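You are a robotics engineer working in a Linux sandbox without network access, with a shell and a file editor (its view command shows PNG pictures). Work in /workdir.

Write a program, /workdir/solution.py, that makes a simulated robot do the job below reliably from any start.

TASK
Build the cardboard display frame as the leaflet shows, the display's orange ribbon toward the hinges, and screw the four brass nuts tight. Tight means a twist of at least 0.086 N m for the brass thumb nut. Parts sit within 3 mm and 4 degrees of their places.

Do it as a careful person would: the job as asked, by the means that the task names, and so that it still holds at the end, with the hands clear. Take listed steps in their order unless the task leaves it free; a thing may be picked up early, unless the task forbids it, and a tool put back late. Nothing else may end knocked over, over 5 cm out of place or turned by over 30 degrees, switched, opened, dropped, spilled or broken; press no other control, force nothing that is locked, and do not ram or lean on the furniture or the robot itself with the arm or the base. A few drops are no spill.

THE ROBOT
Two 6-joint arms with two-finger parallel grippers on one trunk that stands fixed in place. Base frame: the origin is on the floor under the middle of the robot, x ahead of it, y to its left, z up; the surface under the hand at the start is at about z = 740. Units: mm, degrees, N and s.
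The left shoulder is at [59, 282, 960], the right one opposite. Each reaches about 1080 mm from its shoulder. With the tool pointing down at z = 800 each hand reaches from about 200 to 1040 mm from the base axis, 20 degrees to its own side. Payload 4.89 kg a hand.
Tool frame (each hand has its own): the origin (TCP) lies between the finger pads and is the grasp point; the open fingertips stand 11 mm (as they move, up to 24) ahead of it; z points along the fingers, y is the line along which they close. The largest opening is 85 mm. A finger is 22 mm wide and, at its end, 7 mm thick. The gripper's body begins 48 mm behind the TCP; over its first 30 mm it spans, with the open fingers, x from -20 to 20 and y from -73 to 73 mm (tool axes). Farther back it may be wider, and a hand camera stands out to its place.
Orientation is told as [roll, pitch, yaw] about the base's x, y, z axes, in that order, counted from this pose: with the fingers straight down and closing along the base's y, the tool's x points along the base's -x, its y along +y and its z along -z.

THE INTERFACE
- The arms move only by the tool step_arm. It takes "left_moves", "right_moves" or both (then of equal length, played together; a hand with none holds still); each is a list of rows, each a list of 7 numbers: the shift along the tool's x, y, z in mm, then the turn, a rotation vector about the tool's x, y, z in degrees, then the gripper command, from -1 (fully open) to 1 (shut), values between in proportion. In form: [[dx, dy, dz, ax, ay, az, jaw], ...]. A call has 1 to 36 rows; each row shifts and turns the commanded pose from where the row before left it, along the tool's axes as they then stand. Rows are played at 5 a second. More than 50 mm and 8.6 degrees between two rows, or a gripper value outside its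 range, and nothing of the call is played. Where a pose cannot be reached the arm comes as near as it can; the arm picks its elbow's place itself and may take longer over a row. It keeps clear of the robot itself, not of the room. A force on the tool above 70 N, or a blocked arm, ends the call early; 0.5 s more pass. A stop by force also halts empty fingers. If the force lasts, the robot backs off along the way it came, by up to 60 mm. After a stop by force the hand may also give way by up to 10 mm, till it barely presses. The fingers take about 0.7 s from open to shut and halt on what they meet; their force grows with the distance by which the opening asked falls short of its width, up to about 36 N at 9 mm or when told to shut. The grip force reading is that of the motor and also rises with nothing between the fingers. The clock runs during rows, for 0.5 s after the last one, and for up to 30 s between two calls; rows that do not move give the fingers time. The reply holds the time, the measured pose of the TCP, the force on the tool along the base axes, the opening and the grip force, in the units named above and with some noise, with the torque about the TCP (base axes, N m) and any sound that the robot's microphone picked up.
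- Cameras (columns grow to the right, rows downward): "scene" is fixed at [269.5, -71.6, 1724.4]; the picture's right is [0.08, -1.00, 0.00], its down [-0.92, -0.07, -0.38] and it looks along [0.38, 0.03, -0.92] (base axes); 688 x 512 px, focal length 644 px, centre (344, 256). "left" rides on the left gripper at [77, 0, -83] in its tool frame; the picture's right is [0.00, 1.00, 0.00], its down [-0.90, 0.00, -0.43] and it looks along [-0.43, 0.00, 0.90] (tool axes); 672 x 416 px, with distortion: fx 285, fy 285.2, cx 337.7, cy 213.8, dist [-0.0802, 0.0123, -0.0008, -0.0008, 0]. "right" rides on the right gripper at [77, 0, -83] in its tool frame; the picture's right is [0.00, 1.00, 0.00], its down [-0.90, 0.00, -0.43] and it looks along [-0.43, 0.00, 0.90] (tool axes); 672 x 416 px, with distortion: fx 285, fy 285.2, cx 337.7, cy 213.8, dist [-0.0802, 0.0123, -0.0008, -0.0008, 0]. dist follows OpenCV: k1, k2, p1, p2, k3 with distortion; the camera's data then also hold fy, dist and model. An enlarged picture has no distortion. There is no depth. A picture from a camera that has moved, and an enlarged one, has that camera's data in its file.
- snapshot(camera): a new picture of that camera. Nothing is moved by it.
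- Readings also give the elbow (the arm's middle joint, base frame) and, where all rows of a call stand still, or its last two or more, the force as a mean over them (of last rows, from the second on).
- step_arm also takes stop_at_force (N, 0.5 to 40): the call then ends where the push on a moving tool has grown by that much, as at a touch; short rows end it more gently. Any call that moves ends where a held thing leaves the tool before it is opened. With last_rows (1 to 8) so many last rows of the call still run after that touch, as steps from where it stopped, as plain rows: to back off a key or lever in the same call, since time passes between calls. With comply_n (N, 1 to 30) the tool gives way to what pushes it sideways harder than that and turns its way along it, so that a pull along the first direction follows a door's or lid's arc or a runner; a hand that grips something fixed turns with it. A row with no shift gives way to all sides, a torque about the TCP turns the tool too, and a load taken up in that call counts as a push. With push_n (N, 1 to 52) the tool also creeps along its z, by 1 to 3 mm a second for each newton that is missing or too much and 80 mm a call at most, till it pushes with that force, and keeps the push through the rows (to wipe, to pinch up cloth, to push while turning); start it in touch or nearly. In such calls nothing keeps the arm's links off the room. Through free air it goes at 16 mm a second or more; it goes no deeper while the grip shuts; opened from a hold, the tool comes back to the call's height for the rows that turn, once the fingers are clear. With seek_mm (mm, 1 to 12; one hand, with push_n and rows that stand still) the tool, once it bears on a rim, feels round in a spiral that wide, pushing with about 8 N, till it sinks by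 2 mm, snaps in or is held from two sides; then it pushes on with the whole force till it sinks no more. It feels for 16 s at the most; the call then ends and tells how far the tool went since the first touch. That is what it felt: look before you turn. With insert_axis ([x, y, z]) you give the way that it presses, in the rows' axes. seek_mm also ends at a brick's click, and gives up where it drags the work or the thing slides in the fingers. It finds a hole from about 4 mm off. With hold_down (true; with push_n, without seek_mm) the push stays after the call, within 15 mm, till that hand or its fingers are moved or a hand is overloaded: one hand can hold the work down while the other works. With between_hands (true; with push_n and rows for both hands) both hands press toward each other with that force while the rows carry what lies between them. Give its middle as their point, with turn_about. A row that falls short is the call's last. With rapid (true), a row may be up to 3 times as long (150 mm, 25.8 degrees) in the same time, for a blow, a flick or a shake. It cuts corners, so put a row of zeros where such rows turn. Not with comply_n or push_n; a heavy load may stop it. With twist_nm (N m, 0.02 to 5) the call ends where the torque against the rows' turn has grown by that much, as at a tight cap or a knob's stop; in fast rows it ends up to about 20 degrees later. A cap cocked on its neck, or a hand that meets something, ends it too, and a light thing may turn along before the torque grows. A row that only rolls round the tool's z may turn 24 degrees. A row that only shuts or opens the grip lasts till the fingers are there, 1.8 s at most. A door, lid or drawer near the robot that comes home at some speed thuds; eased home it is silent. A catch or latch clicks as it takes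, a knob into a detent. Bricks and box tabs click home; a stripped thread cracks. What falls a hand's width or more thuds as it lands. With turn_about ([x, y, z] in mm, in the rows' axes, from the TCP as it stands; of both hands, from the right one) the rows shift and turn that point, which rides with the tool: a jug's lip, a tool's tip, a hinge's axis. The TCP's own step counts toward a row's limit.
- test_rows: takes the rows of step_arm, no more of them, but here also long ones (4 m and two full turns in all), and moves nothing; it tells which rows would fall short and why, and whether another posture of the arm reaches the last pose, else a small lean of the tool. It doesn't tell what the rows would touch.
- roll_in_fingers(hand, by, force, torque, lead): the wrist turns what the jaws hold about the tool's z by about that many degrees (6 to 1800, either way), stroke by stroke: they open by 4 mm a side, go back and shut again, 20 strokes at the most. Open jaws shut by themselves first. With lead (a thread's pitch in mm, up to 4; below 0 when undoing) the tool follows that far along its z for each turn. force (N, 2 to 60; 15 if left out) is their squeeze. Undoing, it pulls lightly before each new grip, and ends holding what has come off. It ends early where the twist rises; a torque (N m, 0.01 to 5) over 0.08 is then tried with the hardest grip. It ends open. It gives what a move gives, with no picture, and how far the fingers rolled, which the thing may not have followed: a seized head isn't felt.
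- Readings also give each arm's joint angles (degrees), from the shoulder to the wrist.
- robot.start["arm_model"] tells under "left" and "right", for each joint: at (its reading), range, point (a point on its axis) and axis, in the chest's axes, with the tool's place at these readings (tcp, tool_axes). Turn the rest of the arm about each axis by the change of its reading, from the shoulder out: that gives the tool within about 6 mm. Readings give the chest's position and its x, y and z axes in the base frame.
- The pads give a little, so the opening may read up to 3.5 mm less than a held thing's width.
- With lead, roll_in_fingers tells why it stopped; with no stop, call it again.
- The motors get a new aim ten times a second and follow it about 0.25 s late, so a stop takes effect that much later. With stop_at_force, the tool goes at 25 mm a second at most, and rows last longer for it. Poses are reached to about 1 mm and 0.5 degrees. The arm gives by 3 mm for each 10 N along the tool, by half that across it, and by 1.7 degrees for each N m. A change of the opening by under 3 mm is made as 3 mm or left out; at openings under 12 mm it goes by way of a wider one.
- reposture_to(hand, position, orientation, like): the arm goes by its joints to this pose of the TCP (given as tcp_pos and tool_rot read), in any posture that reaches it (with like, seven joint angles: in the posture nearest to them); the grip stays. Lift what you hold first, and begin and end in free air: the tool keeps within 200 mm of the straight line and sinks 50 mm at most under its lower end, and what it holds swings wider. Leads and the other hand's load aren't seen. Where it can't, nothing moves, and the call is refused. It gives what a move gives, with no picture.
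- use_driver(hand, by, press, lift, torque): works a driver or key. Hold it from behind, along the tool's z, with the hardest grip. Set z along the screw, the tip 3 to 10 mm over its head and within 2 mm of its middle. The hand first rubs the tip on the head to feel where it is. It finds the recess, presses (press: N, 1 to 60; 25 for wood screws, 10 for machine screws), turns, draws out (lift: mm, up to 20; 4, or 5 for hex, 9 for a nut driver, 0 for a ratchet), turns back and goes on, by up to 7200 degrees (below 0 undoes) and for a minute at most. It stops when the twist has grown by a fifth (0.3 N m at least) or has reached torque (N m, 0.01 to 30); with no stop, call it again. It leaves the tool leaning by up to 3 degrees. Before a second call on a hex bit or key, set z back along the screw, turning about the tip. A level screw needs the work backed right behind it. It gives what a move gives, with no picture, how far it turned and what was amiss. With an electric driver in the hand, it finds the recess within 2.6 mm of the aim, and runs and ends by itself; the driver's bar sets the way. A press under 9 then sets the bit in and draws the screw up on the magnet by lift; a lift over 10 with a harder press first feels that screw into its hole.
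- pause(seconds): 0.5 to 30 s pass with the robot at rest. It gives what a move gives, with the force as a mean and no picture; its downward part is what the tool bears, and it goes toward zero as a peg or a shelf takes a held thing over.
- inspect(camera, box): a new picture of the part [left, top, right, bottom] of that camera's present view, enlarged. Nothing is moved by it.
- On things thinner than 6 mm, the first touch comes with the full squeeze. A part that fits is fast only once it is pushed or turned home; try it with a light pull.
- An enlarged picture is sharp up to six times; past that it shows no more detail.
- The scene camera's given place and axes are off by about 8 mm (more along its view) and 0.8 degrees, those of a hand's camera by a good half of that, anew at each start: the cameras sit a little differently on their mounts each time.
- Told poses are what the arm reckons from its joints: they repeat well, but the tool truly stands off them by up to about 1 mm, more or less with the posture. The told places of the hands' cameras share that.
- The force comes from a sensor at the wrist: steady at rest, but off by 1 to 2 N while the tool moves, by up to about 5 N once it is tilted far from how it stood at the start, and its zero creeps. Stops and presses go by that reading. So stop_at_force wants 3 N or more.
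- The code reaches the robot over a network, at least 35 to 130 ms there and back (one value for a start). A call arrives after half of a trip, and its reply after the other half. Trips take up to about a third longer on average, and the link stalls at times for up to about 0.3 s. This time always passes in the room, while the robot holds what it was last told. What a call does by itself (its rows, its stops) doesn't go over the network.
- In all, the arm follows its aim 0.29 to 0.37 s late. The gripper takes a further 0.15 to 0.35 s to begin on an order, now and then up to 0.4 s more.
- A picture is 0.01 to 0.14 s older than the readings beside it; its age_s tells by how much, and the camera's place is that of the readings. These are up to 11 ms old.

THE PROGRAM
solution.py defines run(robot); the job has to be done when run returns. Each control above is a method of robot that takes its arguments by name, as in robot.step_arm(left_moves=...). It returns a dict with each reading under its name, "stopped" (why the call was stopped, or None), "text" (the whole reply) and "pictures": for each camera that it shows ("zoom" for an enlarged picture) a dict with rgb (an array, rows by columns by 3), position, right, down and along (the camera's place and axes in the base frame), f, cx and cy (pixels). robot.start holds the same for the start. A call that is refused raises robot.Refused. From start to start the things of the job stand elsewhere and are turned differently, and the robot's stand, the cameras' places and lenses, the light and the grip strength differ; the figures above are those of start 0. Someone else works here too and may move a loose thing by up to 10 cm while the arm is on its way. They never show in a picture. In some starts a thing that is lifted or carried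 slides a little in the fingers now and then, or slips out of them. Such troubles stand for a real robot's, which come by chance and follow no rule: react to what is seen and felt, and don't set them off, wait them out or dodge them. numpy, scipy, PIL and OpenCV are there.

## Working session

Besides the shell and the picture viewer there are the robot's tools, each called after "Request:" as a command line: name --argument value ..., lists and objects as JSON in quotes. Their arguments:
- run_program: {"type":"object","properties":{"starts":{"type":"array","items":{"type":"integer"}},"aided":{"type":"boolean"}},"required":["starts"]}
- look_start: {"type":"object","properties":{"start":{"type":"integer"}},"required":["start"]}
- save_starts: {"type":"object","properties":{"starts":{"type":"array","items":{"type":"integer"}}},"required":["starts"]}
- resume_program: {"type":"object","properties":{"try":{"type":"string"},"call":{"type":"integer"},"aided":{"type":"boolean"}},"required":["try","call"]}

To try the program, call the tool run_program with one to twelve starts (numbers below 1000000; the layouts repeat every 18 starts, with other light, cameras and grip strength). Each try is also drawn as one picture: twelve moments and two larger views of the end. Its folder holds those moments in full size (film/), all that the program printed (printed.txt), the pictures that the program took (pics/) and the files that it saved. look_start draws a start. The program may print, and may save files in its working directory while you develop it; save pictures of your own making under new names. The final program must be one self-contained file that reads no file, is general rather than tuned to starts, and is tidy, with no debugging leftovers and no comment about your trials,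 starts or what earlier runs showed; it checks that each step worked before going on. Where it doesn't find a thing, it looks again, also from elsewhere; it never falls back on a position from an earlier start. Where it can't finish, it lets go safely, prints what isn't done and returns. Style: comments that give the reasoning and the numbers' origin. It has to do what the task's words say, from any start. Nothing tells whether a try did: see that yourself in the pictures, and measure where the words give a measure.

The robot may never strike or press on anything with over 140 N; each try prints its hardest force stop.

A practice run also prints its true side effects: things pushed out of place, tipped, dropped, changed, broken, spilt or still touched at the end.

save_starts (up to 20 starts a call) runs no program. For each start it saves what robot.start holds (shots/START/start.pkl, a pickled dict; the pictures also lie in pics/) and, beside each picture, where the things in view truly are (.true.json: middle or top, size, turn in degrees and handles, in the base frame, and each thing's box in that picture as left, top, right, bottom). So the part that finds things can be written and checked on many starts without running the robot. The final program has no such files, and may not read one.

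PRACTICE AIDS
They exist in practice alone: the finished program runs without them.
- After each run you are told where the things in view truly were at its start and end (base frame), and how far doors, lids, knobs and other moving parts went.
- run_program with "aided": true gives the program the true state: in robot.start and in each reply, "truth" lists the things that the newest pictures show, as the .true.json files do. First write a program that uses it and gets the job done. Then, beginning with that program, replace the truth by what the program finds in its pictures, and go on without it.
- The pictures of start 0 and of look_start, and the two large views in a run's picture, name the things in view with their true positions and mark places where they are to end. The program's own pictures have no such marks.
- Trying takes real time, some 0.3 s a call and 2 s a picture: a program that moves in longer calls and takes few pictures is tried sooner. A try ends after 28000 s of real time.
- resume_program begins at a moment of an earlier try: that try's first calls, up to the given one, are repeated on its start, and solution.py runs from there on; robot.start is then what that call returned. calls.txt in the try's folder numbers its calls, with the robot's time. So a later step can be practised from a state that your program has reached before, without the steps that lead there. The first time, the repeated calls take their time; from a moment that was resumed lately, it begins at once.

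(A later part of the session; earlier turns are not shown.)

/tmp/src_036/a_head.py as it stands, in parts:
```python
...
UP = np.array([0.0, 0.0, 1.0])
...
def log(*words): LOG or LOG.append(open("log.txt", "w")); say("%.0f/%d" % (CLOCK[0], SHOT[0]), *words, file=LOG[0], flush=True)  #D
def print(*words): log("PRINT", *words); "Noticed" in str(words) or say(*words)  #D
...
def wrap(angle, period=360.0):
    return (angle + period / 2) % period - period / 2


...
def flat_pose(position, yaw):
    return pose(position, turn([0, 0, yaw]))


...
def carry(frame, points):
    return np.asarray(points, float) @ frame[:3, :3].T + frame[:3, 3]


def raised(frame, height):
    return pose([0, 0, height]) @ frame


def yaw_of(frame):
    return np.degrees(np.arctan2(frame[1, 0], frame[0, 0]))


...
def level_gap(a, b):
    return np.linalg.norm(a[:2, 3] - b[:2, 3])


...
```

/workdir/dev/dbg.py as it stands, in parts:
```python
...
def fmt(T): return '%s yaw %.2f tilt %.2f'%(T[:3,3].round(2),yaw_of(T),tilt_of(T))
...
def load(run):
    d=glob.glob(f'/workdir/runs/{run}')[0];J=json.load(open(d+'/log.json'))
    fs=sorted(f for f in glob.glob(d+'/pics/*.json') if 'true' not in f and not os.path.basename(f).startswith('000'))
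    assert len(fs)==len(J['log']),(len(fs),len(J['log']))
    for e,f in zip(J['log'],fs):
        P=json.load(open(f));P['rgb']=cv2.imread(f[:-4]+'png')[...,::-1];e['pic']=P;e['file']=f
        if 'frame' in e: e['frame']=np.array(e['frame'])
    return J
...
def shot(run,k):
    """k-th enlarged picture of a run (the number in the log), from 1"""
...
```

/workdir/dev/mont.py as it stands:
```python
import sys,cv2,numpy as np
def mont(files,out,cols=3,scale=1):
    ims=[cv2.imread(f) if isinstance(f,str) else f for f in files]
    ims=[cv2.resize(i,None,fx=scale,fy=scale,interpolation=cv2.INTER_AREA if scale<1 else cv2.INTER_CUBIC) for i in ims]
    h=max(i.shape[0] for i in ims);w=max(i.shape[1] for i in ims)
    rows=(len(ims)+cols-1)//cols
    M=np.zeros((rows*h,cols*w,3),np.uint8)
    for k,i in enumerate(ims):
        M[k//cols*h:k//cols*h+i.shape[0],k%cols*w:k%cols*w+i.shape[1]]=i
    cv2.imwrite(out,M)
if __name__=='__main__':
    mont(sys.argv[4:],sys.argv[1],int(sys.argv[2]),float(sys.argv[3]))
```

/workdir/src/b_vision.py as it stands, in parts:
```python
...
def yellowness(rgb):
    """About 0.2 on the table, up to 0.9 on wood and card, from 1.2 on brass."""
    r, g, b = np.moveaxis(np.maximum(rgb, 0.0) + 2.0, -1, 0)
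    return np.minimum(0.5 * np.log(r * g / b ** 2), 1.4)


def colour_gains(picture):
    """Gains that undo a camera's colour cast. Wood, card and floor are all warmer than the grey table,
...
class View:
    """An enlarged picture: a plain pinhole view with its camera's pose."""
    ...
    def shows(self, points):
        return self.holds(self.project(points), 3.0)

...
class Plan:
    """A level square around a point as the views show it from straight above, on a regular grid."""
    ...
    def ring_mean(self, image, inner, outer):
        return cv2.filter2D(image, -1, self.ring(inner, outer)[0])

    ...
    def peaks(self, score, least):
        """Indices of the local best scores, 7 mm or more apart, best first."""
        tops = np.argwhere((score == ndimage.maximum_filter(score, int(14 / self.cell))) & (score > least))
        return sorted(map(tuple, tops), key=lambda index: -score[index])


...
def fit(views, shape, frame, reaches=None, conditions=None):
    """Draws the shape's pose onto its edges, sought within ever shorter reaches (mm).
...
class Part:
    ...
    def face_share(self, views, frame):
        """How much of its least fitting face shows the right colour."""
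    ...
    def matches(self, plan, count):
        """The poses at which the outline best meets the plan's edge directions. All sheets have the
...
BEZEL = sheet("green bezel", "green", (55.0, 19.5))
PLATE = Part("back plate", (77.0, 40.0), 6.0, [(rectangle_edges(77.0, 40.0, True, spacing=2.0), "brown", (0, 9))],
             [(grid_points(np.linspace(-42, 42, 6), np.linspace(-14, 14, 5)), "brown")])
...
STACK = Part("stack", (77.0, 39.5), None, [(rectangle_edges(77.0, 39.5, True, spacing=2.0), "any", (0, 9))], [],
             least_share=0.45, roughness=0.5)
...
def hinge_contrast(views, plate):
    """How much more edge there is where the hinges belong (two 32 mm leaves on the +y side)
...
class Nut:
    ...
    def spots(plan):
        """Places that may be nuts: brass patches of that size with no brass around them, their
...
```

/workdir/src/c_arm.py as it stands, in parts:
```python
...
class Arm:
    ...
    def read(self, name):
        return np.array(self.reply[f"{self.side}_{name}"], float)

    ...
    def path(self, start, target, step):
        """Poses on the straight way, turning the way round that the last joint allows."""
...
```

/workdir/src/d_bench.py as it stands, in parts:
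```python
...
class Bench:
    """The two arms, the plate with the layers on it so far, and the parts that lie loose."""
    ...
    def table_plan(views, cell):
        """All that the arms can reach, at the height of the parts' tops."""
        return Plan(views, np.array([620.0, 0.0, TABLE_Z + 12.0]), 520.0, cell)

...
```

```bash
cd /workdir; cat > dev/t14.py <<'EOF'
exec(open('/workdir/dev/dbg.py').read())
cases=json.load(open('/workdir/dev/nutcases.json'))
class P(Plan):
    def __init__(s,f):
        z=np.load(f); s.rgb=z['rgb'].astype(np.float32); s._r=z['round'].astype(np.float32); s.cell=1.0
        steps=np.arange(-520,520.5,1.0)
        s.points=np.array([620.0,0,752.0])+np.stack(np.meshgrid(steps,steps,[0.0],indexing='ij'),-1)[:,:,0]
    def roundness(s,r): return s._r
def old(plan):
    yellow = ndimage.grey_closing(yellowness(plan.rgb), int(5.0 / plan.cell))
    brass = np.clip((yellow - 0.8) / 0.4, 0.0, 1.0)
    patch = ndimage.gaussian_filter(plan.ring_mean(brass, 0.0, 7.5) - 2.0 * plan.ring_mean(brass, 13.0, 17.0), 2.0 / plan.cell)
    light = plan.rgb.mean(-1)
    ring = plan.roundness(7.7) * (plan.ring_mean(light, 0.0, 2.0) < 0.8 * plan.ring_mean(light, 4.0, 6.5))
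    return np.maximum(patch,ring),yellow
if __name__=='__main__':
    tiles=[]
    for run,k,p,tilt in cases:
        f=f'/workdir/dev/plans/{run}_{k}.npz'
        if tilt<30 or not os.path.exists(f): continue
        plan=P(f); sc,yellow=old(plan)
        near=np.linalg.norm(plan.points[...,:2]-p[:2],axis=-1)<25
        i,j=np.unravel_index(np.argmax(np.where(near,sc,-9)),sc.shape)
        print(run,k,tilt,'%.2f'%sc[i,j])
        crop=np.clip(plan.rgb[i-20:i+20,j-20:j+20,::-1],0,255).astype(np.uint8)
        y=cv2.cvtColor(np.clip(yellowness(plan.rgb)[i-20:i+20,j-20:j+20]/1.4*255,0,255).astype(np.uint8),cv2.COLOR_GRAY2BGR)
        y2=cv2.cvtColor(np.clip(yellow[i-20:i+20,j-20:j+20]/1.4*255,0,255).astype(np.uint8),cv2.COLOR_GRAY2BGR)
        tiles.append(cv2.resize(np.vstack([crop,y,y2]),None,fx=4,fy=4,interpolation=cv2.INTER_NEAREST))
    while len(tiles)%8: tiles.append(np.zeros_like(tiles[0]))
    cv2.imwrite('/workdir/view/a.png',np.vstack([np.hstack(tiles[i:i+8]) for i in range(0,len(tiles),8)]))
EOF
python dev/t14.py
```

```text
025_start15 130 179.4 0.88
026_start3 229 92.16 0.54
031_start107 157 179.15 0.82
031_start107 175 179.12 0.83
031_start107 630 89.59 0.77
036_start221 404 55.76 0.66
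037_start231 128 179.05 0.79
044_start303 163 179.12 0.78
044_start303 235 179.28 0.78
044_start303 261 88.86 0.82
044_start308 199 88.89 0.61
044_start309 162 47.27 0.80
044_start311 175 48.05 0.78
044_start311 192 50.63 0.77
044_start311 383 89.81 0.36
```

View /workdir/view/a.png

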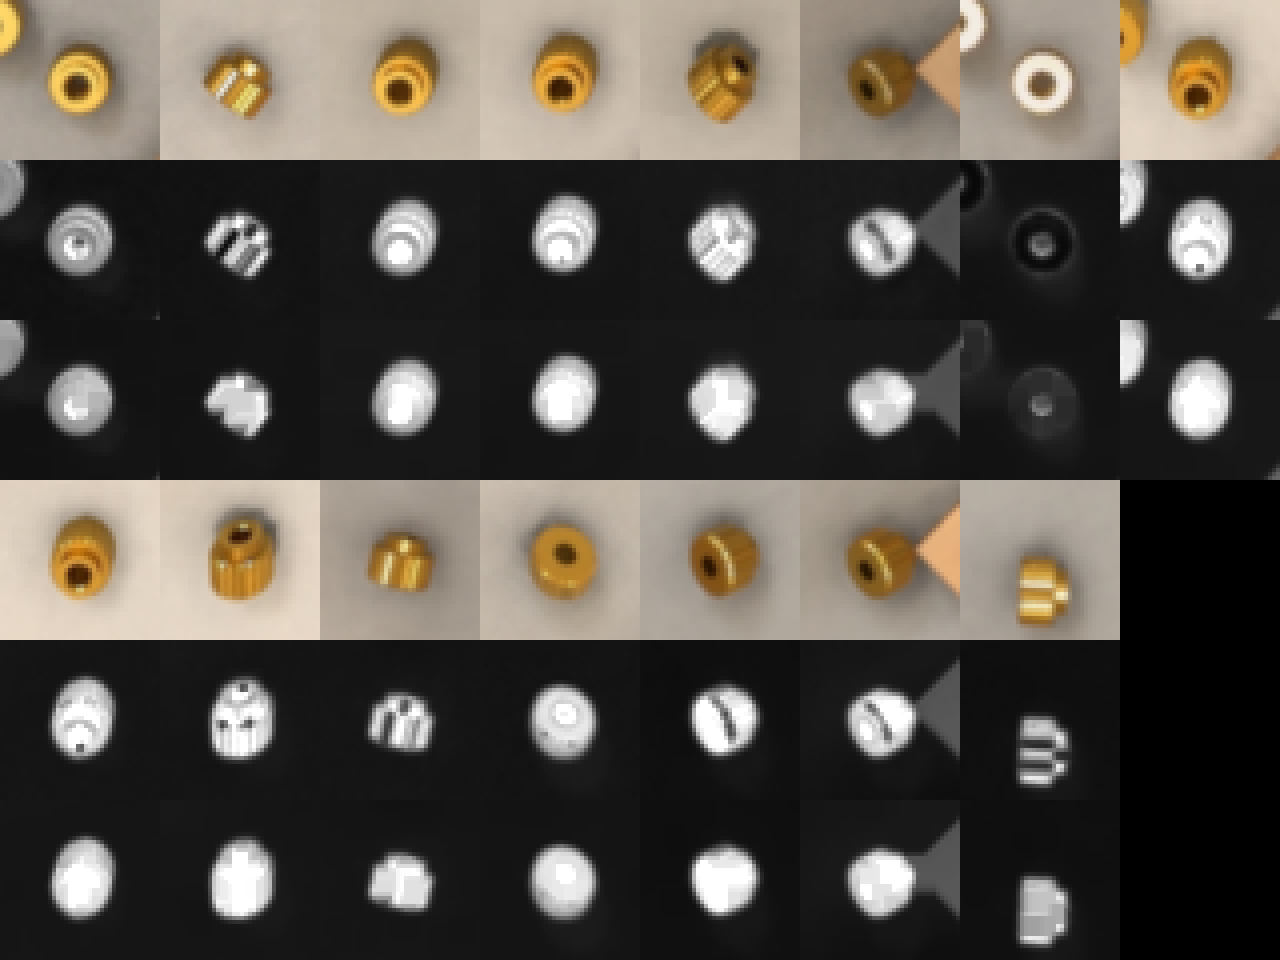

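```bash
cd /workdir; cat > dev/t15.py <<'EOF'
exec(open('/workdir/dev/t14.py').read().split("if __name__")[0])
from collections import defaultdict,Counter
variants={'old':(0.8,0.4,7.5,2.0,2.0),'a':(0.7,0.35,6.5,2.0,1.5),'b':(0.7,0.3,6.5,3.0,1.5),'c':(0.75,0.3,6.5,2.0,1.5),'d':(0.8,0.25,6.5,2.0,1.5),'e':(0.75,0.25,7.0,3.0,1.5)}
pos=defaultdict(list);neg=defaultdict(list)
for f in sorted(glob.glob('/workdir/dev/plans/*.npz')):
    name=os.path.basename(f)[:-4]; run,k=name.rsplit('_',1)
    plan=P(f)
    # all nuts known in this run
    known=[c for c in cases if c[0]==run and c[1]==int(k)]
    yellow = ndimage.grey_closing(yellowness(plan.rgb), 5)
    light = plan.rgb.mean(-1)
    ring = plan.roundness(7.7) * (plan.ring_mean(light, 0.0, 2.0) < 0.8 * plan.ring_mean(light, 4.0, 6.5))
    for n,(lo,w,r,pen,sg) in variants.items():
        brass = np.clip((yellow - lo) / w, 0.0, 1.0)
        patch = cv2.GaussianBlur(plan.ring_mean(brass, 0.0, r) - pen * plan.ring_mean(brass, 13.0, 17.0),(0,0),sg)
        sc=np.maximum(patch,ring)
        pk=plan.peaks(sc,0.3)
        pts=np.array([plan.points[i][:2] for i in pk]).reshape(-1,2); vals=np.array([sc[i] for i in pk])
        for c in known:
            m=np.linalg.norm(pts-c[2][:2],axis=1)<25
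            pos[n].append((float(vals[m].max()) if m.any() else 0.0,name,c[3]))
        for i,p,v in zip(pk,pts,vals):
            if all(np.linalg.norm(p-c[2][:2])>25 for c in known):
                neg[n].append((float(v),name,p.tolist(),np.clip(plan.rgb[i[0]-20:i[0]+20,i[1]-20:i[1]+20,::-1],0,255).astype(np.uint8)))
pickle.dump((dict(pos),dict(neg)),open('/workdir/dev/spots.pkl','wb'))
for n in variants:
    p=sorted(pos[n]); print(n,[(round(a,2),b,round(c)) for a,b,c in p[:7]])
    v=np.array([x[0] for x in neg[n]]); print('   neg',[int((v>t).sum()) for t in (0.3,0.35,0.4,0.45,0.5,0.55,0.6,0.7,0.8)])
EOF
time python dev/t15.py
```

```text
old [(0.0, '022_start4_238', 2), (0.0, '037_start233_130', 1), (0.0, '037_start233_130', 1), (0.0, '037_start233_179', 1), (0.0, '044_start303_163', 1), (0.0, '044_start303_235', 179), (0.0, '044_start304_180', 1)]
   neg [2499, 1168, 709, 530, 457, 404, 314, 286, 172]
a [(0.0, '022_start4_238', 2), (0.0, '037_start233_130', 1), (0.0, '037_start233_130', 1), (0.0, '037_start233_179', 1), (0.0, '044_start303_163', 1), (0.0, '044_start303_235', 179), (0.0, '044_start304_180', 1)]
   neg [2768, 1465, 963, 769, 582, 463, 441, 408, 246]
b [(0.0, '022_start4_238', 2), (0.0, '037_start233_130', 1), (0.0, '037_start233_130', 1), (0.0, '037_start233_179', 1), (0.0, '044_start303_163', 1), (0.0, '044_start303_235', 179), (0.0, '044_start304_180', 1)]
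   neg [2823, 1465, 891, 622, 529, 501, 460, 363, 244]
c [(0.0, '022_start4_238', 2), (0.0, '037_start233_130', 1), (0.0, '037_start233_130', 1), (0.0, '037_start233_179', 1), (0.0, '044_start303_163', 1), (0.0, '044_start303_235', 179), (0.0, '044_start304_180', 1)]
   neg [2743, 1470, 948, 698, 539, 459, 433, 409, 253]
d [(0.0, '022_start4_238', 2), (0.0, '037_start233_130', 1), (0.0, '037_start233_130', 1), (0.0, '037_start233_179', 1), (0.0, '044_start303_163', 1), (0.0, '044_start303_235', 179), (0.0, '044_start304_180', 1)]
   neg [2753, 1493, 958, 650, 523, 451, 429, 409, 273]
e [(0.0, '022_start4_238', 2), (0.0, '037_start233_130', 1), (0.0, '037_start233_130', 1), (0.0, '037_start233_179', 1), (0.0, '044_start303_163', 1), (0.0, '044_start303_235', 179), (0.0, '044_start304_180', 1)]
   neg [2661, 1391, 833, 598, 520, 494, 444, 387, 258]
real	3m26.676s
user	2m2.326s
sys	0m1.984s
```

```bash
cd /workdir; cat > dev/t16.py <<'EOF'
import pickle,numpy as np,cv2
pos,neg=pickle.load(open('/workdir/dev/spots.pkl','rb'))
for n in pos:
    p=sorted(x for x in pos[n] if x[0]>0); print(n,len(pos[n])-len(p),[(round(a,2),b[4:],round(c)) for a,b,c in p[:8]])
print([x for x in pos['old'] if x[0]==0])
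rows=[]
for n in ('old','e'):
    v=sorted((x for x in neg[n] if 0.45<x[0]<0.72 and x[3].shape==(40,40,3)),key=lambda x:x[0])
    v=[v[int(i)] for i in np.linspace(0,len(v)-1,80)]
    t=[]
    for x in v:
        im=cv2.resize(x[3],None,fx=2,fy=2); cv2.putText(im,'%.2f'%x[0],(2,12),0,0.4,(0,0,255),1); t.append(im)
    rows+= [np.hstack(t[i:i+16]) for i in range(0,80,16)]+[np.zeros((10,1280,3),np.uint8)]
cv2.imwrite('/workdir/view/a.png',np.vstack(rows))
EOF
python dev/t16.py
```

```text
old 9 [(0.36, 'start311_383', 90), (0.54, 'start3_229', 92), (0.61, 'start308_199', 89), (0.62, 'start220_183', 1), (0.63, 'start220_183', 1), (0.63, 'start220_183', 1), (0.64, 'start117_132', 1), (0.64, 'start117_132', 1)]
a 9 [(0.62, 'start220_183', 1), (0.63, 'start220_183', 1), (0.63, 'start220_183', 1), (0.64, 'start117_132', 1), (0.64, 'start117_132', 1), (0.64, 'start311_383', 90), (0.67, 'start227_242', 0), (0.68, 'start117_132', 0)]
b 9 [(0.62, 'start220_183', 1), (0.63, 'start220_183', 1), (0.63, 'start220_183', 1), (0.64, 'start117_132', 1), (0.64, 'start117_132', 1), (0.67, 'start227_242', 0), (0.68, 'start117_132', 0), (0.68, 'start103_179', 1)]
c 9 [(0.62, 'start311_383', 90), (0.62, 'start220_183', 1), (0.63, 'start220_183', 1), (0.63, 'start220_183', 1), (0.64, 'start117_132', 1), (0.64, 'start117_132', 1), (0.67, 'start227_242', 0), (0.68, 'start117_132', 0)]
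d 9 [(0.58, 'start311_383', 90), (0.62, 'start220_183', 1), (0.63, 'start220_183', 1), (0.63, 'start220_183', 1), (0.64, 'start117_132', 1), (0.64, 'start117_132', 1), (0.67, 'start227_242', 0), (0.68, 'start117_132', 0)]
e 9 [(0.62, 'start220_183', 1), (0.63, 'start220_183', 1), (0.63, 'start220_183', 1), (0.64, 'start117_132', 1), (0.64, 'start117_132', 1), (0.64, 'start311_383', 90), (0.67, 'start227_242', 0), (0.68, 'start117_132', 0)]
[(0.0, '022_start4_238', 1.74), (0.0, '037_start233_130', 0.97), (0.0, '037_start233_130', 0.86), (0.0, '037_start233_179', 1.05), (0.0, '044_start303_163', 0.56), (0.0, '044_start303_235', 179.28), (0.0, '044_start304_180', 1.63), (0.0, '044_start304_180', 1.17), (0.0, '044_start304_226', 1.12)]
```

View /workdir/view/a.png

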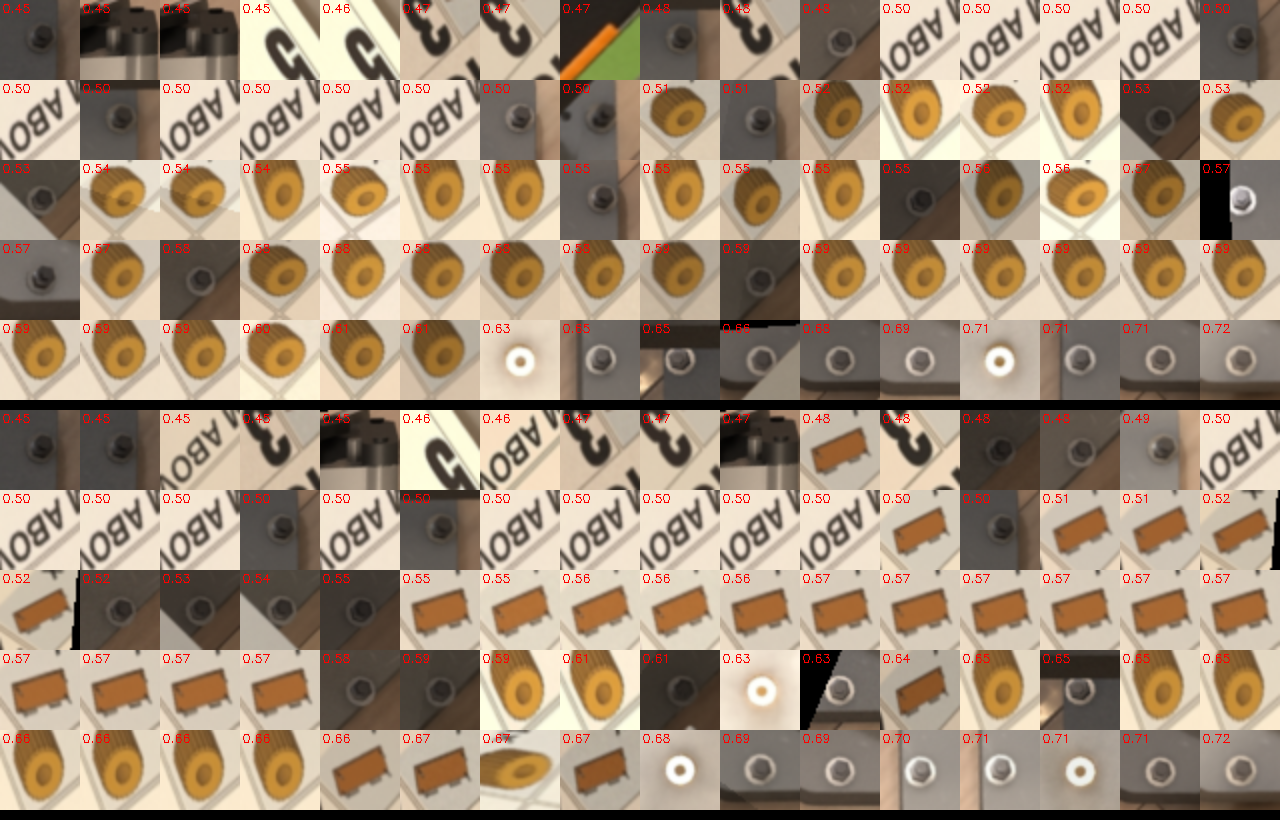

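```bash
cd /workdir; for r in 302 304 310; do echo "== $r"; grep -n "spots\|crossing\|PRINT\|^[0-9/]* nut \(left\|right\)" runs/044_start$r/log.txt | cut -c1-170; done
```

```text
== 302
114:342/127 spots [[844.0, -49.0], [616.0, -141.0], [526.0, -176.0], [340.0, -105.0], [614.0, -214.0], [975.0, 146.0], [310.0, 15.0]]
118:359/134    crossing [843.4 -57.4 750.5] miss 0.1
119:359/134 nut right [843.47 -57.2  747.36] yaw -0.00 tilt 1.18 share 0.96 [843.4 -57.4 750.5]
132:411/146    crossing [ 616.  -147.9  759.7] miss 0.2
133:411/146 nut right [ 615.9  -147.47  755.78] yaw 0.00 tilt 0.30 share 0.93 [ 616.  -147.9  759.7]
146:462/158    crossing [ 527.4 -181.4  750.5] miss 0.1
147:462/158 nut right [ 527.5  -181.49  747.24] yaw 0.01 tilt 0.98 share 0.93 [ 527.4 -181.4  750.5]
160:511/167 PRINT Noticed: no nut lies where one seemed to be.
163:519/176 spots [[614.0, -214.0], [975.0, 146.0], [310.0, 15.0], [340.0, -105.0]]
167:534/183    crossing [ 614.8 -219.4  750.7] miss 0.6
168:534/183 nut right [ 614.56 -219.41  747.47] yaw 0.01 tilt 0.63 share 0.94 [ 614.8 -219.4  750.7]
253:998/226 PRINT The frame is built and its four nuts are tight.
== 304
116:345/130 spots [[241.0, -37.0], [532.0, 19.0], [852.0, -42.0], [212.0, 84.0], [501.0, -73.0], [423.0, -11.0], [859.0, 281.0]]
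120:358/134 PRINT Noticed: no nut lies where one seemed to be.
123:366/143 spots [[532.0, 19.0], [852.0, -42.0], [212.0, 84.0], [501.0, -73.0], [423.0, -11.0], [859.0, 281.0], [241.0, -37.0]]
127:382/150    crossing [518.6   0.9 751.3] miss 0.4
128:382/150 nut left [518.86   0.9  748.09] yaw -0.01 tilt 1.30 share 0.93 [518.6   0.9 751.3]
141:441/162    crossing [835. -58. 752.] miss 0.0
142:441/162 nut right [834.79 -57.83 747.45] yaw -0.01 tilt 0.52 share 0.93 [835. -58. 752.]
155:497/171 PRINT Noticed: no nut lies where one seemed to be.
158:506/180 spots [[624.0, 98.0], [673.0, -50.0], [501.0, -73.0], [423.0, -11.0], [859.0, 281.0], [241.0, -37.0], [212.0, 84.0]]
162:520/187    crossing [598.4  75.1 776.7] miss 0.1
163:520/187 nut left [598.16  75.77 776.31] yaw 0.01 tilt 1.63 share 0.94 [598.4  75.1 776.7]
168:537/195    crossing [646.1 -66.5 779.1] miss 0.0
169:537/195 nut right [646.12 -66.08 775.67] yaw 0.01 tilt 1.17 share 0.93 [646.1 -66.5 779.1]
174:552/203    crossing [489.3 -89.4 750.6] miss 0.1
175:552/203 nut right [489.25 -89.31 747.17] yaw -0.00 tilt 0.87 share 0.98 [489.3 -89.4 750.6]
188:606/215    crossing [413.3 -28.4 750.7] miss 0.2
189:606/215 nut right [412.76 -28.36 747.55] yaw -0.00 tilt 0.59 share 0.94 [413.3 -28.4 750.7]
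193:619/217 PRINT Noticed: the right hand did not get to [691. -24. 823.] (stopped in row 6 (right hand): the held thing left the tool; the commanded pose is now the meas
196:630/226 spots [[576.0, 54.0], [441.0, -10.0], [859.0, 281.0], [624.0, 98.0], [672.0, -51.0], [241.0, -37.0], [212.0, 84.0]]
200:646/233    crossing [599.2  75.2 776.4] miss 0.3
201:646/233 nut left [598.93  75.42 776.2 ] yaw 0.00 tilt 1.12 share 0.92 [599.2  75.2 776.4]
206:665/241    crossing [430.3 -28.4 750.6] miss 0.2
207:665/241 nut right [430.41 -27.9  747.28] yaw -0.00 tilt 0.52 share 0.94 [430.3 -28.4 750.6]
292:1127/284 PRINT The frame is built and its four nuts are tight.
== 310
120:345/133 spots [[393.0, -112.0], [335.0, -157.0], [709.0, -273.0], [478.0, -170.0], [623.0, -313.0], [244.0, -245.0], [814.0, 164.0], [184.0, -1.0]]
124:363/140    crossing [ 395.1 -105.2  749.7] miss 0.2
125:363/140 nut right [ 394.86 -105.75  746.85] yaw -0.01 tilt 0.73 share 0.97 [ 395.1 -105.2  749.7]
138:412/149 PRINT Noticed: no nut lies where one seemed to be.
141:420/158 spots [[709.0, -273.0], [478.0, -170.0], [623.0, -313.0], [245.0, -245.0], [814.0, 164.0], [184.0, -1.0], [335.0, -157.0]]
145:435/165    crossing [ 711.4 -272.5  750.4] miss 0.0
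146:435/165 nut right [ 711.9  -272.44  746.76] yaw 0.01 tilt 0.97 share 0.89 [ 711.4 -272.5  750.4]
159:487/177    crossing [ 479.4 -165.4  750.4] miss 0.1
160:487/177 nut right [ 479.68 -165.2   746.5 ] yaw -0.01 tilt 0.88 share 0.95 [ 479.4 -165.4  750.4]
173:540/189    crossing [ 624.9 -312.1  748.8] miss 0.1
174:540/189 nut right [ 624.32 -311.94  746.5 ] yaw 0.01 tilt 0.95 share 0.95 [ 624.9 -312.1  748.8]
261:1071/232 PRINT The frame is built and its four nuts are tight.
```

```bash
cd /workdir; grep -h "final" runs/044_*/log.txt | cut -c1-250 | awk '{$1="";print}' | cut -c1-200 | sed 's/[0-9.-]\+/N/g' | sort | uniq -c; for r in runs/044_*; do echo $(basename $r) $(grep -c "final" $r/log.txt); done
```

```text
     48  final ['fingers rolled: N', 'strokes: N', 'stopped: the twist at the wrist rose to the torque asked for']
      5  final ['fingers rolled: N', 'strokes: N']
044_start300 4
044_start301 4
044_start302 4
044_start303 4
044_start304 4
044_start305 6
044_start306 5
044_start307 4
044_start308 4
044_start309 4
044_start310 6
044_start311 4
```

```bash
cd /workdir; grep -n "overview plate" runs/044_*/log.txt | grep -v 311 | cut -c1-150 | awk '{print}' | grep -c .; grep -n "overview plate" runs/044_*/log.txt | grep -v 311 | grep None; grep "overview plate" runs/044_start304/log.txt; grep -B3 -A6 "fingers rolled[^]]*strokes: [0-9]*'\]" runs/044_start305/log.txt | cut -c1-220 | head -40
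```

```text
41
runs/044_start300/log.txt:116:355/128 overview plate None
runs/044_start304/log.txt:157:506/180 overview plate None
runs/044_start304/log.txt:195:630/226 overview plate None
5/9 overview plate [632.44  21.34 762.05] yaw -45.81 tilt 0.13
345/130 overview plate [631.3   21.68 765.32] yaw -45.87 tilt 0.15
366/143 overview plate [631.28  21.68 765.4 ] yaw -45.87 tilt 0.15
506/180 overview plate None
630/226 overview plate None
689/205    stroke 1 [749.2  11.7 794.3] [-1.1 -5.1  2.2] [-0.08 -0.24  0.02] 15.6
698/205    stop right 698.8 stopped in row 4 (right hand): the torque grew by the amount asked; the commanded pose is now the measured one [-2.   0.1 -1. ]
699/205    stroke 2 [748.   12.3 793.9] [-2.   0.1 -1. ] [-0.18 -0.21  0.01] 16.0
723/205    final ['fingers rolled: 240.0', 'strokes: 3']
736/205    final ['fingers rolled: 120.0', 'strokes: 2']
745/206    outline shares [np.float64(0.79), np.float64(0.81)]
745/208    joint [680.27  39.34 746.19] yaw -47.18 tilt 0.00 share 0.58
745/208 plate right [680.27  39.34 746.19] yaw -47.18 tilt 0.00 share 0.58
748/209    nut on stud 0 [-0.13 -0.56 26.5 ] yaw 47.20 tilt 1.77 share 0.90 off expected [-0.5  -0.29 -0.5 ]
760/209    stroke 0 [749.   10.6 792.5] [-0.3  0.2 -0.7] [ 0.05 -0.15  0.01] 15.6
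768/209    stop right 770.9 stopped in row 11 (right hand): the torque grew by the amount asked; the commanded pose is now the measured on [ 1.1  0.1 -0.2]
```

```bash
cd /workdir; cat src/c_arm.py
```

```text
# ---------------------------------------------------------------- an arm and its camera

# Carried things and fingertips stay above this: a nut just begun on its stud reaches 41 mm.
CLEAR_Z = TABLE_Z + 54.0


def finger_reach(opening):
    """How far the fingertips stand ahead of the TCP: they swing on 57 mm links, 11 to 24 mm."""
    return 24.3 - 57.15 * (0.995 - np.sqrt(1 - (opening / 114.3 - 0.096) ** 2))


def fingertips(tool, opening):
    """The corners of the two 22 mm by 7 mm finger ends."""
    sides = [sign * (opening / 2 + thickness) for sign in (-1, 1) for thickness in (0.0, 7.0)]
    return carry(tool, grid_points((-11.0, 11.0), sides) + finger_reach(opening) * UP)


class Arm:
    def __init__(self, robot, side):
        self.robot, self.side = robot, side
        self.reply = robot.start
        self.aim, self.at_rest = self.tool, True
        self.opening = FULL_OPEN
        # Where to put back what the hand holds if a step fails.
        self.way_back = None
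        picture = robot.start["pictures"][side]
        self.lens = {key: picture[key] for key in ("f", "cx", "cy", "dist")}
        self.size = np.array(np.shape(picture["rgb"])[1::-1])
        self.gains = colour_gains(picture)
        self.mount = inverse(self.tool) @ View(picture).told
        self.correction = np.eye(4)
        model = robot.start["arm_model"][side]
        points, axes = np.array(model["point"]), np.array(model["axis"])
        self.base = points[0] + robot.start["chest position"]
        in_plane = points - np.outer(points @ axes[1], axes[1])
        self.length = np.linalg.norm(in_plane[3] - in_plane[0]) + np.linalg.norm(in_plane[4] - in_plane[3])
        self.wrist_link = abs((points[6] - points[4]) @ axes[5])
        self.side_step = (points[5] - points[0]) @ axes[1]
        self.hand_length = (np.array(model["tcp"]) - points[5]) @ np.array(model["tool_axes"][2])
        self.outward = np.sign(self.base[1])
        # Here the arm is out of the other one's way and out of the scene camera's view of the work.
        self.rest = pose([self.base[0] + 320.0, self.base[1] + 30.0 * self.outward, TABLE_Z + 260.0], tool_axes(0.0))

    def read(self, name):
        return np.array(self.reply[f"{self.side}_{name}"], float)

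    @property
    def tool(self):
        rotation = Rotation.from_euler("xyz", self.read("tool_rot"), degrees=True).as_matrix()
        return pose(self.read("tcp_pos"), rotation @ TOOL_DOWN)

    def posture(self, tool):
        """For a tool pose: reach to spare, the last joint's turn, the arm's bearing, wrist housings."""
        wrist = tool[:3, 3] - self.hand_length * tool[:3, 2]
        span = wrist - self.base
        distance = max(np.hypot(span[0], span[1]), abs(self.side_step) + 1)
        bearing = np.degrees(np.arctan2(span[1], span[0]) - np.arcsin(self.side_step / distance))
        across = heading(bearing + 90.0)
        link = unit(np.cross(tool[:3, 2], across))
        fore_end = wrist - self.wrist_link * link - self.side_step * across
        stretch = np.linalg.norm(fore_end - self.base)
        twist = np.degrees(np.arctan2(link @ tool[:3, 1], -link @ tool[:3, 0]))
        return min(self.length - stretch, stretch - 200.0), twist, bearing, np.array([wrist, wrist - self.wrist_link * link, fore_end])

    def bearing(self, point):
        return self.posture(pose(point, TOOL_DOWN))[2]

    def reaches(self, tool):
        """The last joint ends at 175 degrees either way."""
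        spare, twist = self.posture(tool)[:2]
        return spare > 8.0 and abs(twist) < 166.0

    def strain(self, tool):
        """How little the pose suits this arm: near the end of its reach, or far on the other's side."""
        return max(0.0, 50.0 - self.posture(tool)[0]) / 5 + max(0.0, -self.outward * tool[1, 3] - 60.0) / 20

    def path(self, start, target, step):
        """Poses on the straight way, turning the way round that the last joint allows."""
        z = start[:3, :3].T @ target[:3, 2]
        axis = np.cross(UP, z)
        swing = axis * np.degrees(np.arctan2(np.linalg.norm(axis), z[2])) / (np.linalg.norm(axis) + 1e-12)
        spin = rotvec_of((start[:3, :3] @ turn(swing)).T @ target[:3, :3])[2]
        (_, twist0, bearing0, _), (_, twist1, bearing1, _) = self.posture(start), self.posture(target)
        wanted = twist1 - twist0 - (bearing1 - bearing0)
        spin = wanted + wrap(spin - wanted)
        shift = target[:3, 3] - start[:3, 3]
        count = int(max(np.linalg.norm(shift) / step, np.hypot(np.linalg.norm(swing), spin) / 8.0)) + 1
        return [pose(start[:3, 3] + t * shift, start[:3, :3] @ turn(t * swing) @ turn([0, 0, t * spin]))
                for t in np.arange(1, count + 1) / count]

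    def call(self, control, **arguments):
        """Gives why the call was stopped, or None. The robot keeps its aim from call to call,
        unless it was stopped or fell short."""
        try:
            self.reply = getattr(self.robot, control)(**arguments)
        except self.robot.Refused as refusal:
            self.aim = self.tool
            raise Trouble(f"the robot refused {control}: {refusal}") from refusal
        self.at_rest = control == "pause"
        distance, angle = gap(self.aim, self.tool)
        if self.reply["stopped"] or distance > 2.0 or angle > 1.0:
            self.aim = self.tool
        if self.reply["stopped"]: log("   stop", self.side, self.reply["t"], self.reply["stopped"][:110], self.read("wrist_force"))  #D
        if "sound" in self.reply["text"] or "hear" in self.reply["text"]: log("   SOUND", [l for l in self.reply["text"].split("\n") if "sound" in l or "hear" in l])  #D
        CLOCK[0] = self.reply["t"]  #D
        return self.reply["stopped"]

    def play(self, poses, **options):
        for first in range(0, len(poses), 36):
            rows = []
            for target in poses[first:first + 36]:
                step = inverse(self.aim) @ target
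                rows.append(np.round([*step[:3, 3], *rotvec_of(step[:3, :3]), 1 - 2 * self.opening / FULL_OPEN], 4).tolist())
                self.aim = target
            stopped = self.call("step_arm", **{f"{self.side}_moves": rows}, **options)
            if stopped:
                return stopped
        return None

    def move(self, *targets, step=40.0, **options):
        legs = zip((self.aim,) + targets, targets)
        return self.play([waypoint for start, end in legs for waypoint in self.path(start, end, step)], **options)

    def settle(self, target):
        """The arm moves in whole mm along the tool's axes and sags a little; one more such step
        is made where it brings the tool nearer."""
        self.move(target, step=10.0)
        error = (inverse(self.tool) @ target)[:3, 3]
        if np.abs(error).max() > 0.65:
            self.move(self.aim @ pose(np.rint(error) * (np.abs(error) > 0.65)))

    def cleared(self, tool, hang=0.0):
        """The pose, raised if need be so that the fingertips, and a load that hangs lower, clear the work."""
        return raised(tool, max(0.0, CLEAR_Z + hang - fingertips(tool, self.opening)[:, 2].min()))

    def travel(self, target, hang=0.0):
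        """Up, across and down."""
        stops = [self.cleared(end, hang) for end in (self.aim, target) if self.cleared(end, hang)[2, 3] > end[2, 3] + 1.0]
        stopped = self.move(*stops, target, step=40.0 if self.way_back is None else 20.0)
        if stopped or gap(self.tool, target)[0] > 6.0:
            raise Trouble(f"the {self.side} hand did not get to {target[:3, 3].round()} ({stopped or 'it fell short'})")

    def lower(self, target, force):
        """Goes slowly to the target; tells whether it met something on the way."""
        stopped = self.move(target, step=3.0, stop_at_force=force)
        if stopped and "force" not in stopped:
            raise Trouble(stopped)
        return bool(stopped)

    def rise(self, height):
        stopped = self.move(raised(self.aim, height), step=10.0)
        if stopped:
            raise Trouble(stopped)

    def grip(self, opening):
        """Five rows give the fingers their 0.7 s and their delay. Gives the opening reached."""
        self.opening = opening
        self.play([self.aim] * 5)
        return float(self.read("grip_width"))

    def enlarge(self, box):
        """A picture's told place strays from the tool's by a mm or so with the posture. The hand
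        moves by the tool's readings, so the place is reckoned from these, once they are at rest."""
        if not self.at_rest:
            self.call("pause", seconds=0.5)
        picture = self.robot.inspect(camera=self.side, box=np.rint(box).astype(int).tolist())["pictures"]["zoom"]
        axes = np.array([picture["right"], picture["down"], picture["along"]]).T
        position = self.read("tcp_pos") + axes @ self.mount[:3, :3].T @ self.mount[:3, 3]
        SHOT[0] += 1  #D
        with open("poses.txt", "a") as file: say(SHOT[0], *position, file=file)  #D
        return View({**picture, "position": position}, self.gains, self.correction)

    def look(self, points, margin):
        """An enlarged picture that takes in the points, with a margin in mm around them."""
        q = carry(inverse(self.tool @ self.mount @ self.correction), np.reshape(points, (-1, 3)))
        depth = np.maximum(q[:, 2:], 20.0)
        flat = np.clip(np.concatenate([(q[:, :2] + margin) / depth, (q[:, :2] - margin) / depth]), -1.4, 1.4)
        r2 = (flat ** 2).sum(1, keepdims=True)
        k1, k2 = self.lens["dist"][:2]
        pixels = flat * (1 + k1 * r2 + k2 * r2 ** 2) * self.lens["f"] + [self.lens["cx"], self.lens["cy"]]
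        low, high = np.clip(pixels.min(0), 0, self.size), np.clip(pixels.max(0), 0, self.size)
        # The box gets the picture's own shape, and six times is the most that shows more.
        half = self.size / 2 * np.clip(((high - low) / self.size).max(), 1 / 6, 1.0)
        middle = np.clip((low + high) / 2, half, self.size - half)
        return self.enlarge([*(middle - half), *(middle + half)])

    def tool_at(self, view):
        return view.told @ inverse(self.mount)

    def look_at_ends(self, frame, margin=14.0):
        """A sharp picture of each end of a part or of the plate."""
        return [self.look(carry(frame, end), margin) for end in (HOLES[:2], HOLES[2:])]

    def sharpen(self, part, frame):
        """A picture of a whole part tells its height to 2 mm; those of its ends tell it to 0.5."""
        return fit(self.look_at_ends(frame), part, frame, (1.5, 1.0, 0.7))[0]

    def calibration_poses(self, frame):
        """Views of a sheet from two heights, three sides and two slants, which together tell the
        camera's place on the hand apart from the sheet's place on the table."""
        middle, bearing = frame[:3, 3], self.bearing(frame[:3, 3])
        poses = []
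        for swing, height, lean, roll, aside in ((0, 150, 0, 0, 0), (-120, 150, 0, 0, 70), (-120, 50, 0, 0, 0), (0, 50, 0, 0, 0),
                                                 (120, 50, 0, 0, 0), (120, 150, 0, 0, -70), (30, 100, 25, 0, 0), (0, 100, 0, 22, 0)):
            axes = tool_axes(bearing + swing, lean, roll)
            poses.append(pose(middle - height * axes[:, 2] + aside * axes[:, 1], axes))
        return poses

    def calibrate(self, part, frame, poses):
        """The camera's told place is off by several mm; the holes have a quarter of one to spare."""
        self.correction = np.eye(4)
        views, found = [], []
        for tool in poses:
            self.travel(tool)
            view = self.look(carry(frame, part.corners), 18.0 if views else 45.0)
            seen = next(part.sight(view, frame, 45.0), None)
            if seen is None:
                raise Trouble(f"the {part.name} is no longer where it was seen")
            seen = seen @ flat_pose((0, 0, 0), 180.0 * (seen[:3, 0] @ frame[:3, 0] < 0))
            frame = frame if views else pose([*seen[:2, 3], frame[2, 3]], seen[:3, :3])
            views.append(view)
            found.append(part.edges(view, seen, 1.2))
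        correction = np.eye(4)

        def misfit(x):
            return np.concatenate([edge_misfit(view, frame @ nudge(x[6:]), edges, view.told @ correction @ nudge(x[:6]))
                                   for view, edges in zip(views, found)]), np.zeros(0)

        for softness in (3.0, 0.5, 0.15):
            x = solve(misfit, softness, np.zeros(12))
            correction, frame = correction @ nudge(x[:6]), frame @ nudge(x[6:])
            for view in views:
                view.camera = view.told @ correction
            found = [part.edges(view, frame, 1.2) for view in views]
        misfits = [np.abs(edge_misfit(view, frame, edges)) for view, edges in zip(views, found)]
        log("calibrated", self.side, part.name, len(views), correction[:3, 3].round(2), rotvec_of(correction[:3, :3]).round(2), fmt(frame), [(len(m), round(float(np.median(m)), 2)) for m in misfits])  #D
        if any((each < 0.35).sum() < 0.5 * part.least_edges for each in misfits):
            raise Trouble(f"the views of the {part.name} disagree")
        self.correction = correction


class Room:
    """Where the hands may go. Over the parts, and from them to the arms, the air is free. From
    25 mm outside that ground anything may stand that leans away at 55 degrees, as the leaflet does."""

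    # Balls round the fingers, the two knuckles, the gripper's body and the camera (tool axes).
    BALLS = np.array([[0, 0, 0], [0, 48, -55], [0, -48, -55], [0, 0, -90], [78, 0, -92]], float)
    RADII = np.array([14.0, 24.0, 24.0, 42.0, 26.0, 62.0, 62.0, 62.0])

    def __init__(self, arms):
        self.ground = np.array([arm.base[:2] for arm in arms], np.float32)
        self.plate = None

    def include(self, points):
        self.ground = cv2.convexHull(np.concatenate([self.ground, np.asarray(points, np.float32)[:, :2]]))[:, 0]

    def allows(self, arm, tool):
        if not arm.reaches(tool):
            return False
        centres = np.concatenate([carry(tool, self.BALLS), arm.posture(tool)[3]])
        heights = centres[:, 2] - TABLE_Z
        outside = np.array([-cv2.pointPolygonTest(self.ground, centre[:2].tolist(), True) for centre in centres])
        slope = np.radians(55.0)
        free = outside + self.RADII / np.sin(slope) < 25.0 + heights / np.tan(slope)
        # Loose parts and their rests are up to 16 mm high, the frame with its nuts 41 mm.
        floor = np.full(len(centres), 18.0)
        if self.plate is not None:
            beyond = np.maximum(np.abs(carry(inverse(self.plate), centres)[:, :2]) - PLATE.half, 0.0)
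            floor[np.linalg.norm(beyond, axis=1) < self.RADII] = 42.0
        return bool(free.all() and (heights - self.RADII > floor)[1:].all())

    def viewpoint(self, arm, point, height, yaw):
        """Fingers down over the point at that yaw, or as near to that as the arm and the room allow.
        The hand may stand back until the camera sees the point at 48 degrees, between the fingers."""
        options = itertools.product(np.arange(0.0, 1.1 * (83.0 + height) - 76.0, 20.0), range(-180, 180, 15))
        for back, swing in sorted(options, key=lambda option: option[0] + 1.5 * abs(option[1])):
            tool = pose(point + height * UP - back * heading(yaw + swing), tool_axes(yaw + swing))
            if self.allows(arm, tool):
                return tool
        raise Trouble(f"the {arm.side} hand cannot get a view of {point.round()}")
```

```bash
cd /workdir; cat > dev/t11.py <<'EOF'
exec(open('/workdir/dev/dbg.py').read())
ims=[]
for run,k,pl in (('044_start300',128,None),('044_start304',180,None)):
    d='/workdir/runs/'+run
    def startpic(c):
        f=f'{d}/pics/000_{c}.json'; P=json.load(open(f)); P['rgb']=cv2.imread(f[:-4]+'png')[...,::-1]; return P
    g=colour_gains(startpic('scene'))
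    views=[View(shot(run,i),g) for i in range(k-8,k+1)]
    plate=pickle.load(open(d+'/state.pkl','rb'))['plate']; print(fmt(plate))
    plan=Bench.table_plan(views,2.0)
    for guess in STACK.matches(plan,12):
        if level_gap(guess,plate)<80:
            vs=[v for v in views if v.shows(carry(guess,STACK.rows[:,0])).any()]
            top,share=fit(vs,STACK,guess,(6.0,4.0,2.0),lies_level)
            print(fmt(guess),fmt(top),share,BEZEL.face_share(views,top),[hinge_contrast(views,raised(top,-18)@flat_pose((0,0,0),y)) for y in (0,180)], level_gap(top,plate))
    p=Plan(views,plate[:3,3]+18*UP,130,0.5)
    ims.append(np.clip(p.rgb[::-1,::-1,::-1],0,255).astype(np.uint8))
cv2.imwrite('/workdir/view/a.png',np.hstack(ims))
EOF
python dev/t11.py
```

```text
[650.61   9.1  746.55] yaw -43.49 tilt 0.00
[606. -30. 752.] yaw 135.00 tilt 0.00 [605.02 -30.41 758.04] yaw 134.57 tilt 0.02 0.5757575757575758 0.36363636363636365 [np.float32(0.5619383), np.float32(0.37619296)] 60.33112978843381
[623.67   5.31 746.92] yaw -45.72 tilt 0.00
[580. -42. 752.] yaw 135.00 tilt 0.00 [577.31 -41.85 761.54] yaw 134.80 tilt 0.03 0.5353982300884956 0.0 [np.float32(0.49665743), np.float32(0.8919246)] 66.13075642575764
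```

View /workdir/view/a.png

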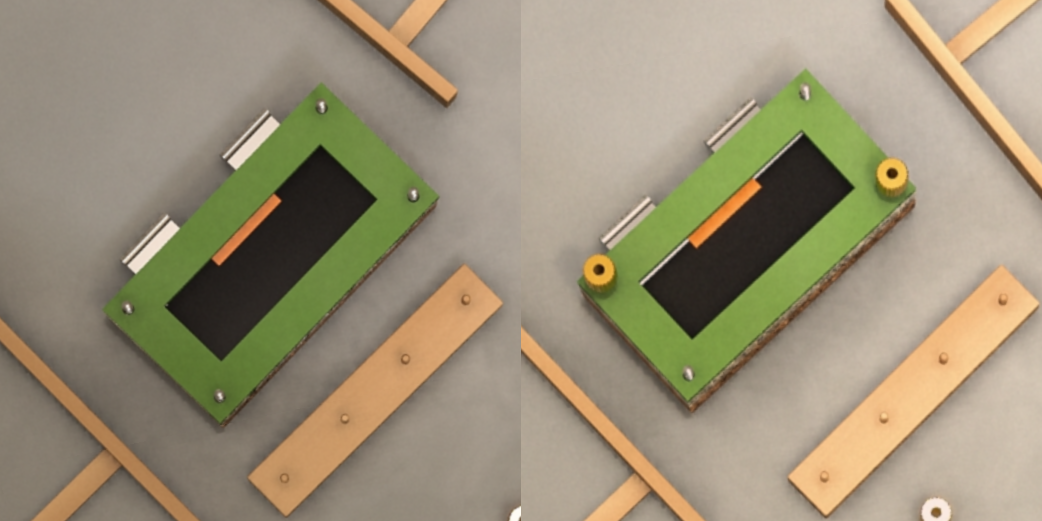

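```bash
cd /workdir; cat > dev/t11.py <<'EOF'
exec(open('/workdir/dev/dbg.py').read())
def views_of(run,k):
    d='/workdir/runs/'+run
    f=f'{d}/pics/000_scene.json'; P=json.load(open(f)); P['rgb']=cv2.imread(f[:-4]+'png')[...,::-1]
    g=colour_gains(P)
    return [View(shot(run,i),g) for i in range(k-8,k+1)]
for d in sorted(glob.glob('/workdir/runs/044*'))+sorted(glob.glob('/workdir/runs/037*')):
    run=os.path.basename(d)
    ks=[int(re.match(r'\d+/(\d+)',l)[1]) for l in open(d+'/log.txt') if 'overview plate' in l or ' spots ' in l]
    sp=[int(re.match(r'\d+/(\d+)',l)[1]) for l in open(d+'/log.txt') if ' spots ' in l]
    plate=pickle.load(open(d+'/state.pkl','rb'))['plate']
    out=[]
    for k,part in ((9,PLATE),(sp[0],BEZEL)):
        views=views_of(run,k)
        plan=Bench.table_plan(views,2.0)
        for p in (STACK,part):
            m=p.matches(plan,30)
            r=[i for i,g in enumerate(m) if level_gap(g,plate)<35 and abs(wrap(yaw_of(g)-yaw_of(plate),180))<8]
            out.append(r[0] if r else None)
    print(run,out,flush=True)
EOF
time python dev/t11.py
```

```text
Traceback (most recent call last):
  File "/workdir/dev/t11.py", line 20, in <module>
    print(run,out,flush=True)
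    ~~~~~^^^^^^^^^^^^^^^^^^^^
TypeError: print() got an unexpected keyword argument 'flush'

real	0m4.342s
user	0m4.176s
sys	0m0.383s
```

```bash
cd /workdir; sed -i 's/print(run,out,flush=True)/say(run,out)/' dev/t11.py; time python dev/t11.py; cat src/a_head.py | sed -n 1,60p
```

```text
044_start300 [0, 0, 14, 0]
044_start301 [1, 0, 2, 0]
044_start302 [0, 0, 1, 0]
044_start303 [0, 0, 0, 0]
044_start304 [0, 0, 9, 0]
044_start305 [0, 0, 0, 0]
044_start306 [1, 0, 0, 0]
044_start307 [0, 0, 1, 0]
044_start308 [4, 0, 0, 0]
044_start309 [2, 0, 1, 0]
044_start310 [5, 0, 0, 0]
044_start311 [0, 0, 0, 0]
037_start217 [2, 0, 0, 0]
037_start225 [4, 0, 0, 0]
037_start228 [0, 0, 3, 0]
037_start229 [3, 0, 0, 0]
037_start230 [4, 0, 0, 0]
037_start231 [1, 0, 4, 0]
037_start232 [3, 0, 0, 0]
037_start233 [2, 0, 0, 0]
"""Builds the cardboard display frame and screws its four thumb nuts tight.

The leaflet's order is kept: two brown spacers on the back plate's studs, the display with its
ribbon toward the hinges, two white frames, the green bezel, four nuts. The scene camera tells
roughly where things lie; all that is touched is first measured by the hand's own camera.
Lengths are in mm, angles in degrees. The parts' sizes are measured from enlarged pictures.
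"""

import itertools
from collections import namedtuple
from contextlib import suppress
from functools import cached_property

import cv2
import numpy as np
from scipy import fft, ndimage
from scipy.spatial.transform import Rotation

TABLE_Z = 740.0
UP = np.array([0.0, 0.0, 1.0])
TOOL_DOWN = np.diag([-1.0, 1.0, -1.0])
FULL_OPEN = 85.0


CLOCK, SHOT = [0.0], [0]  #D
LOG, say = [], print  #D
def log(*words): LOG or LOG.append(open("log.txt", "w")); say("%.0f/%d" % (CLOCK[0], SHOT[0]), *words, file=LOG[0], flush=True)  #D
def print(*words): log("PRINT", *words); "Noticed" in str(words) or say(*words)  #D
def fmt(T): return "%s yaw %.2f tilt %.2f" % (T[:3, 3].round(2), yaw_of(T), tilt_of(T))  #D
np.set_printoptions(suppress=True, linewidth=200)  #D
class Recorder:  #D
    def __init__(self, robot):  #D
        self.robot, self.start, self.Refused = robot, robot.start, robot.Refused  #D
        self.keep("start", {}, robot.start)  #D
    def keep(self, name, arguments, reply):  #D
        slim = {k: v for k, v in reply.items() if k != "pictures"}  #D
        if name in ("start", "inspect"): slim["pictures"] = {c: {k: v for k, v in p.items() if k != "rgb"} for c, p in reply["pictures"].items()}  #D
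        with open("replies.pkl", "ab") as file: __import__("pickle").dump((name, arguments, slim), file)  #D
        return reply  #D
    def __getattr__(self, name): return lambda **arguments: self.keep(name, arguments, getattr(self.robot, name)(**arguments))  #D
class Trouble(Exception):
    """A step did not work; the text says what was seen or felt."""


# ---------------------------------------------------------------- poses (4 x 4 matrices)

def unit(v):
    return v / np.linalg.norm(v, axis=-1, keepdims=True)


def wrap(angle, period=360.0):
    return (angle + period / 2) % period - period / 2


def heading(yaw):
    return np.stack([np.cos(np.radians(yaw)), np.sin(np.radians(yaw)), np.zeros_like(yaw, float)], -1)


def turn(rotvec):
    return cv2.Rodrigues(np.radians(np.asarray(rotvec, float)))[0]
real	0m59.340s
user	0m57.987s
sys	0m2.283s
```

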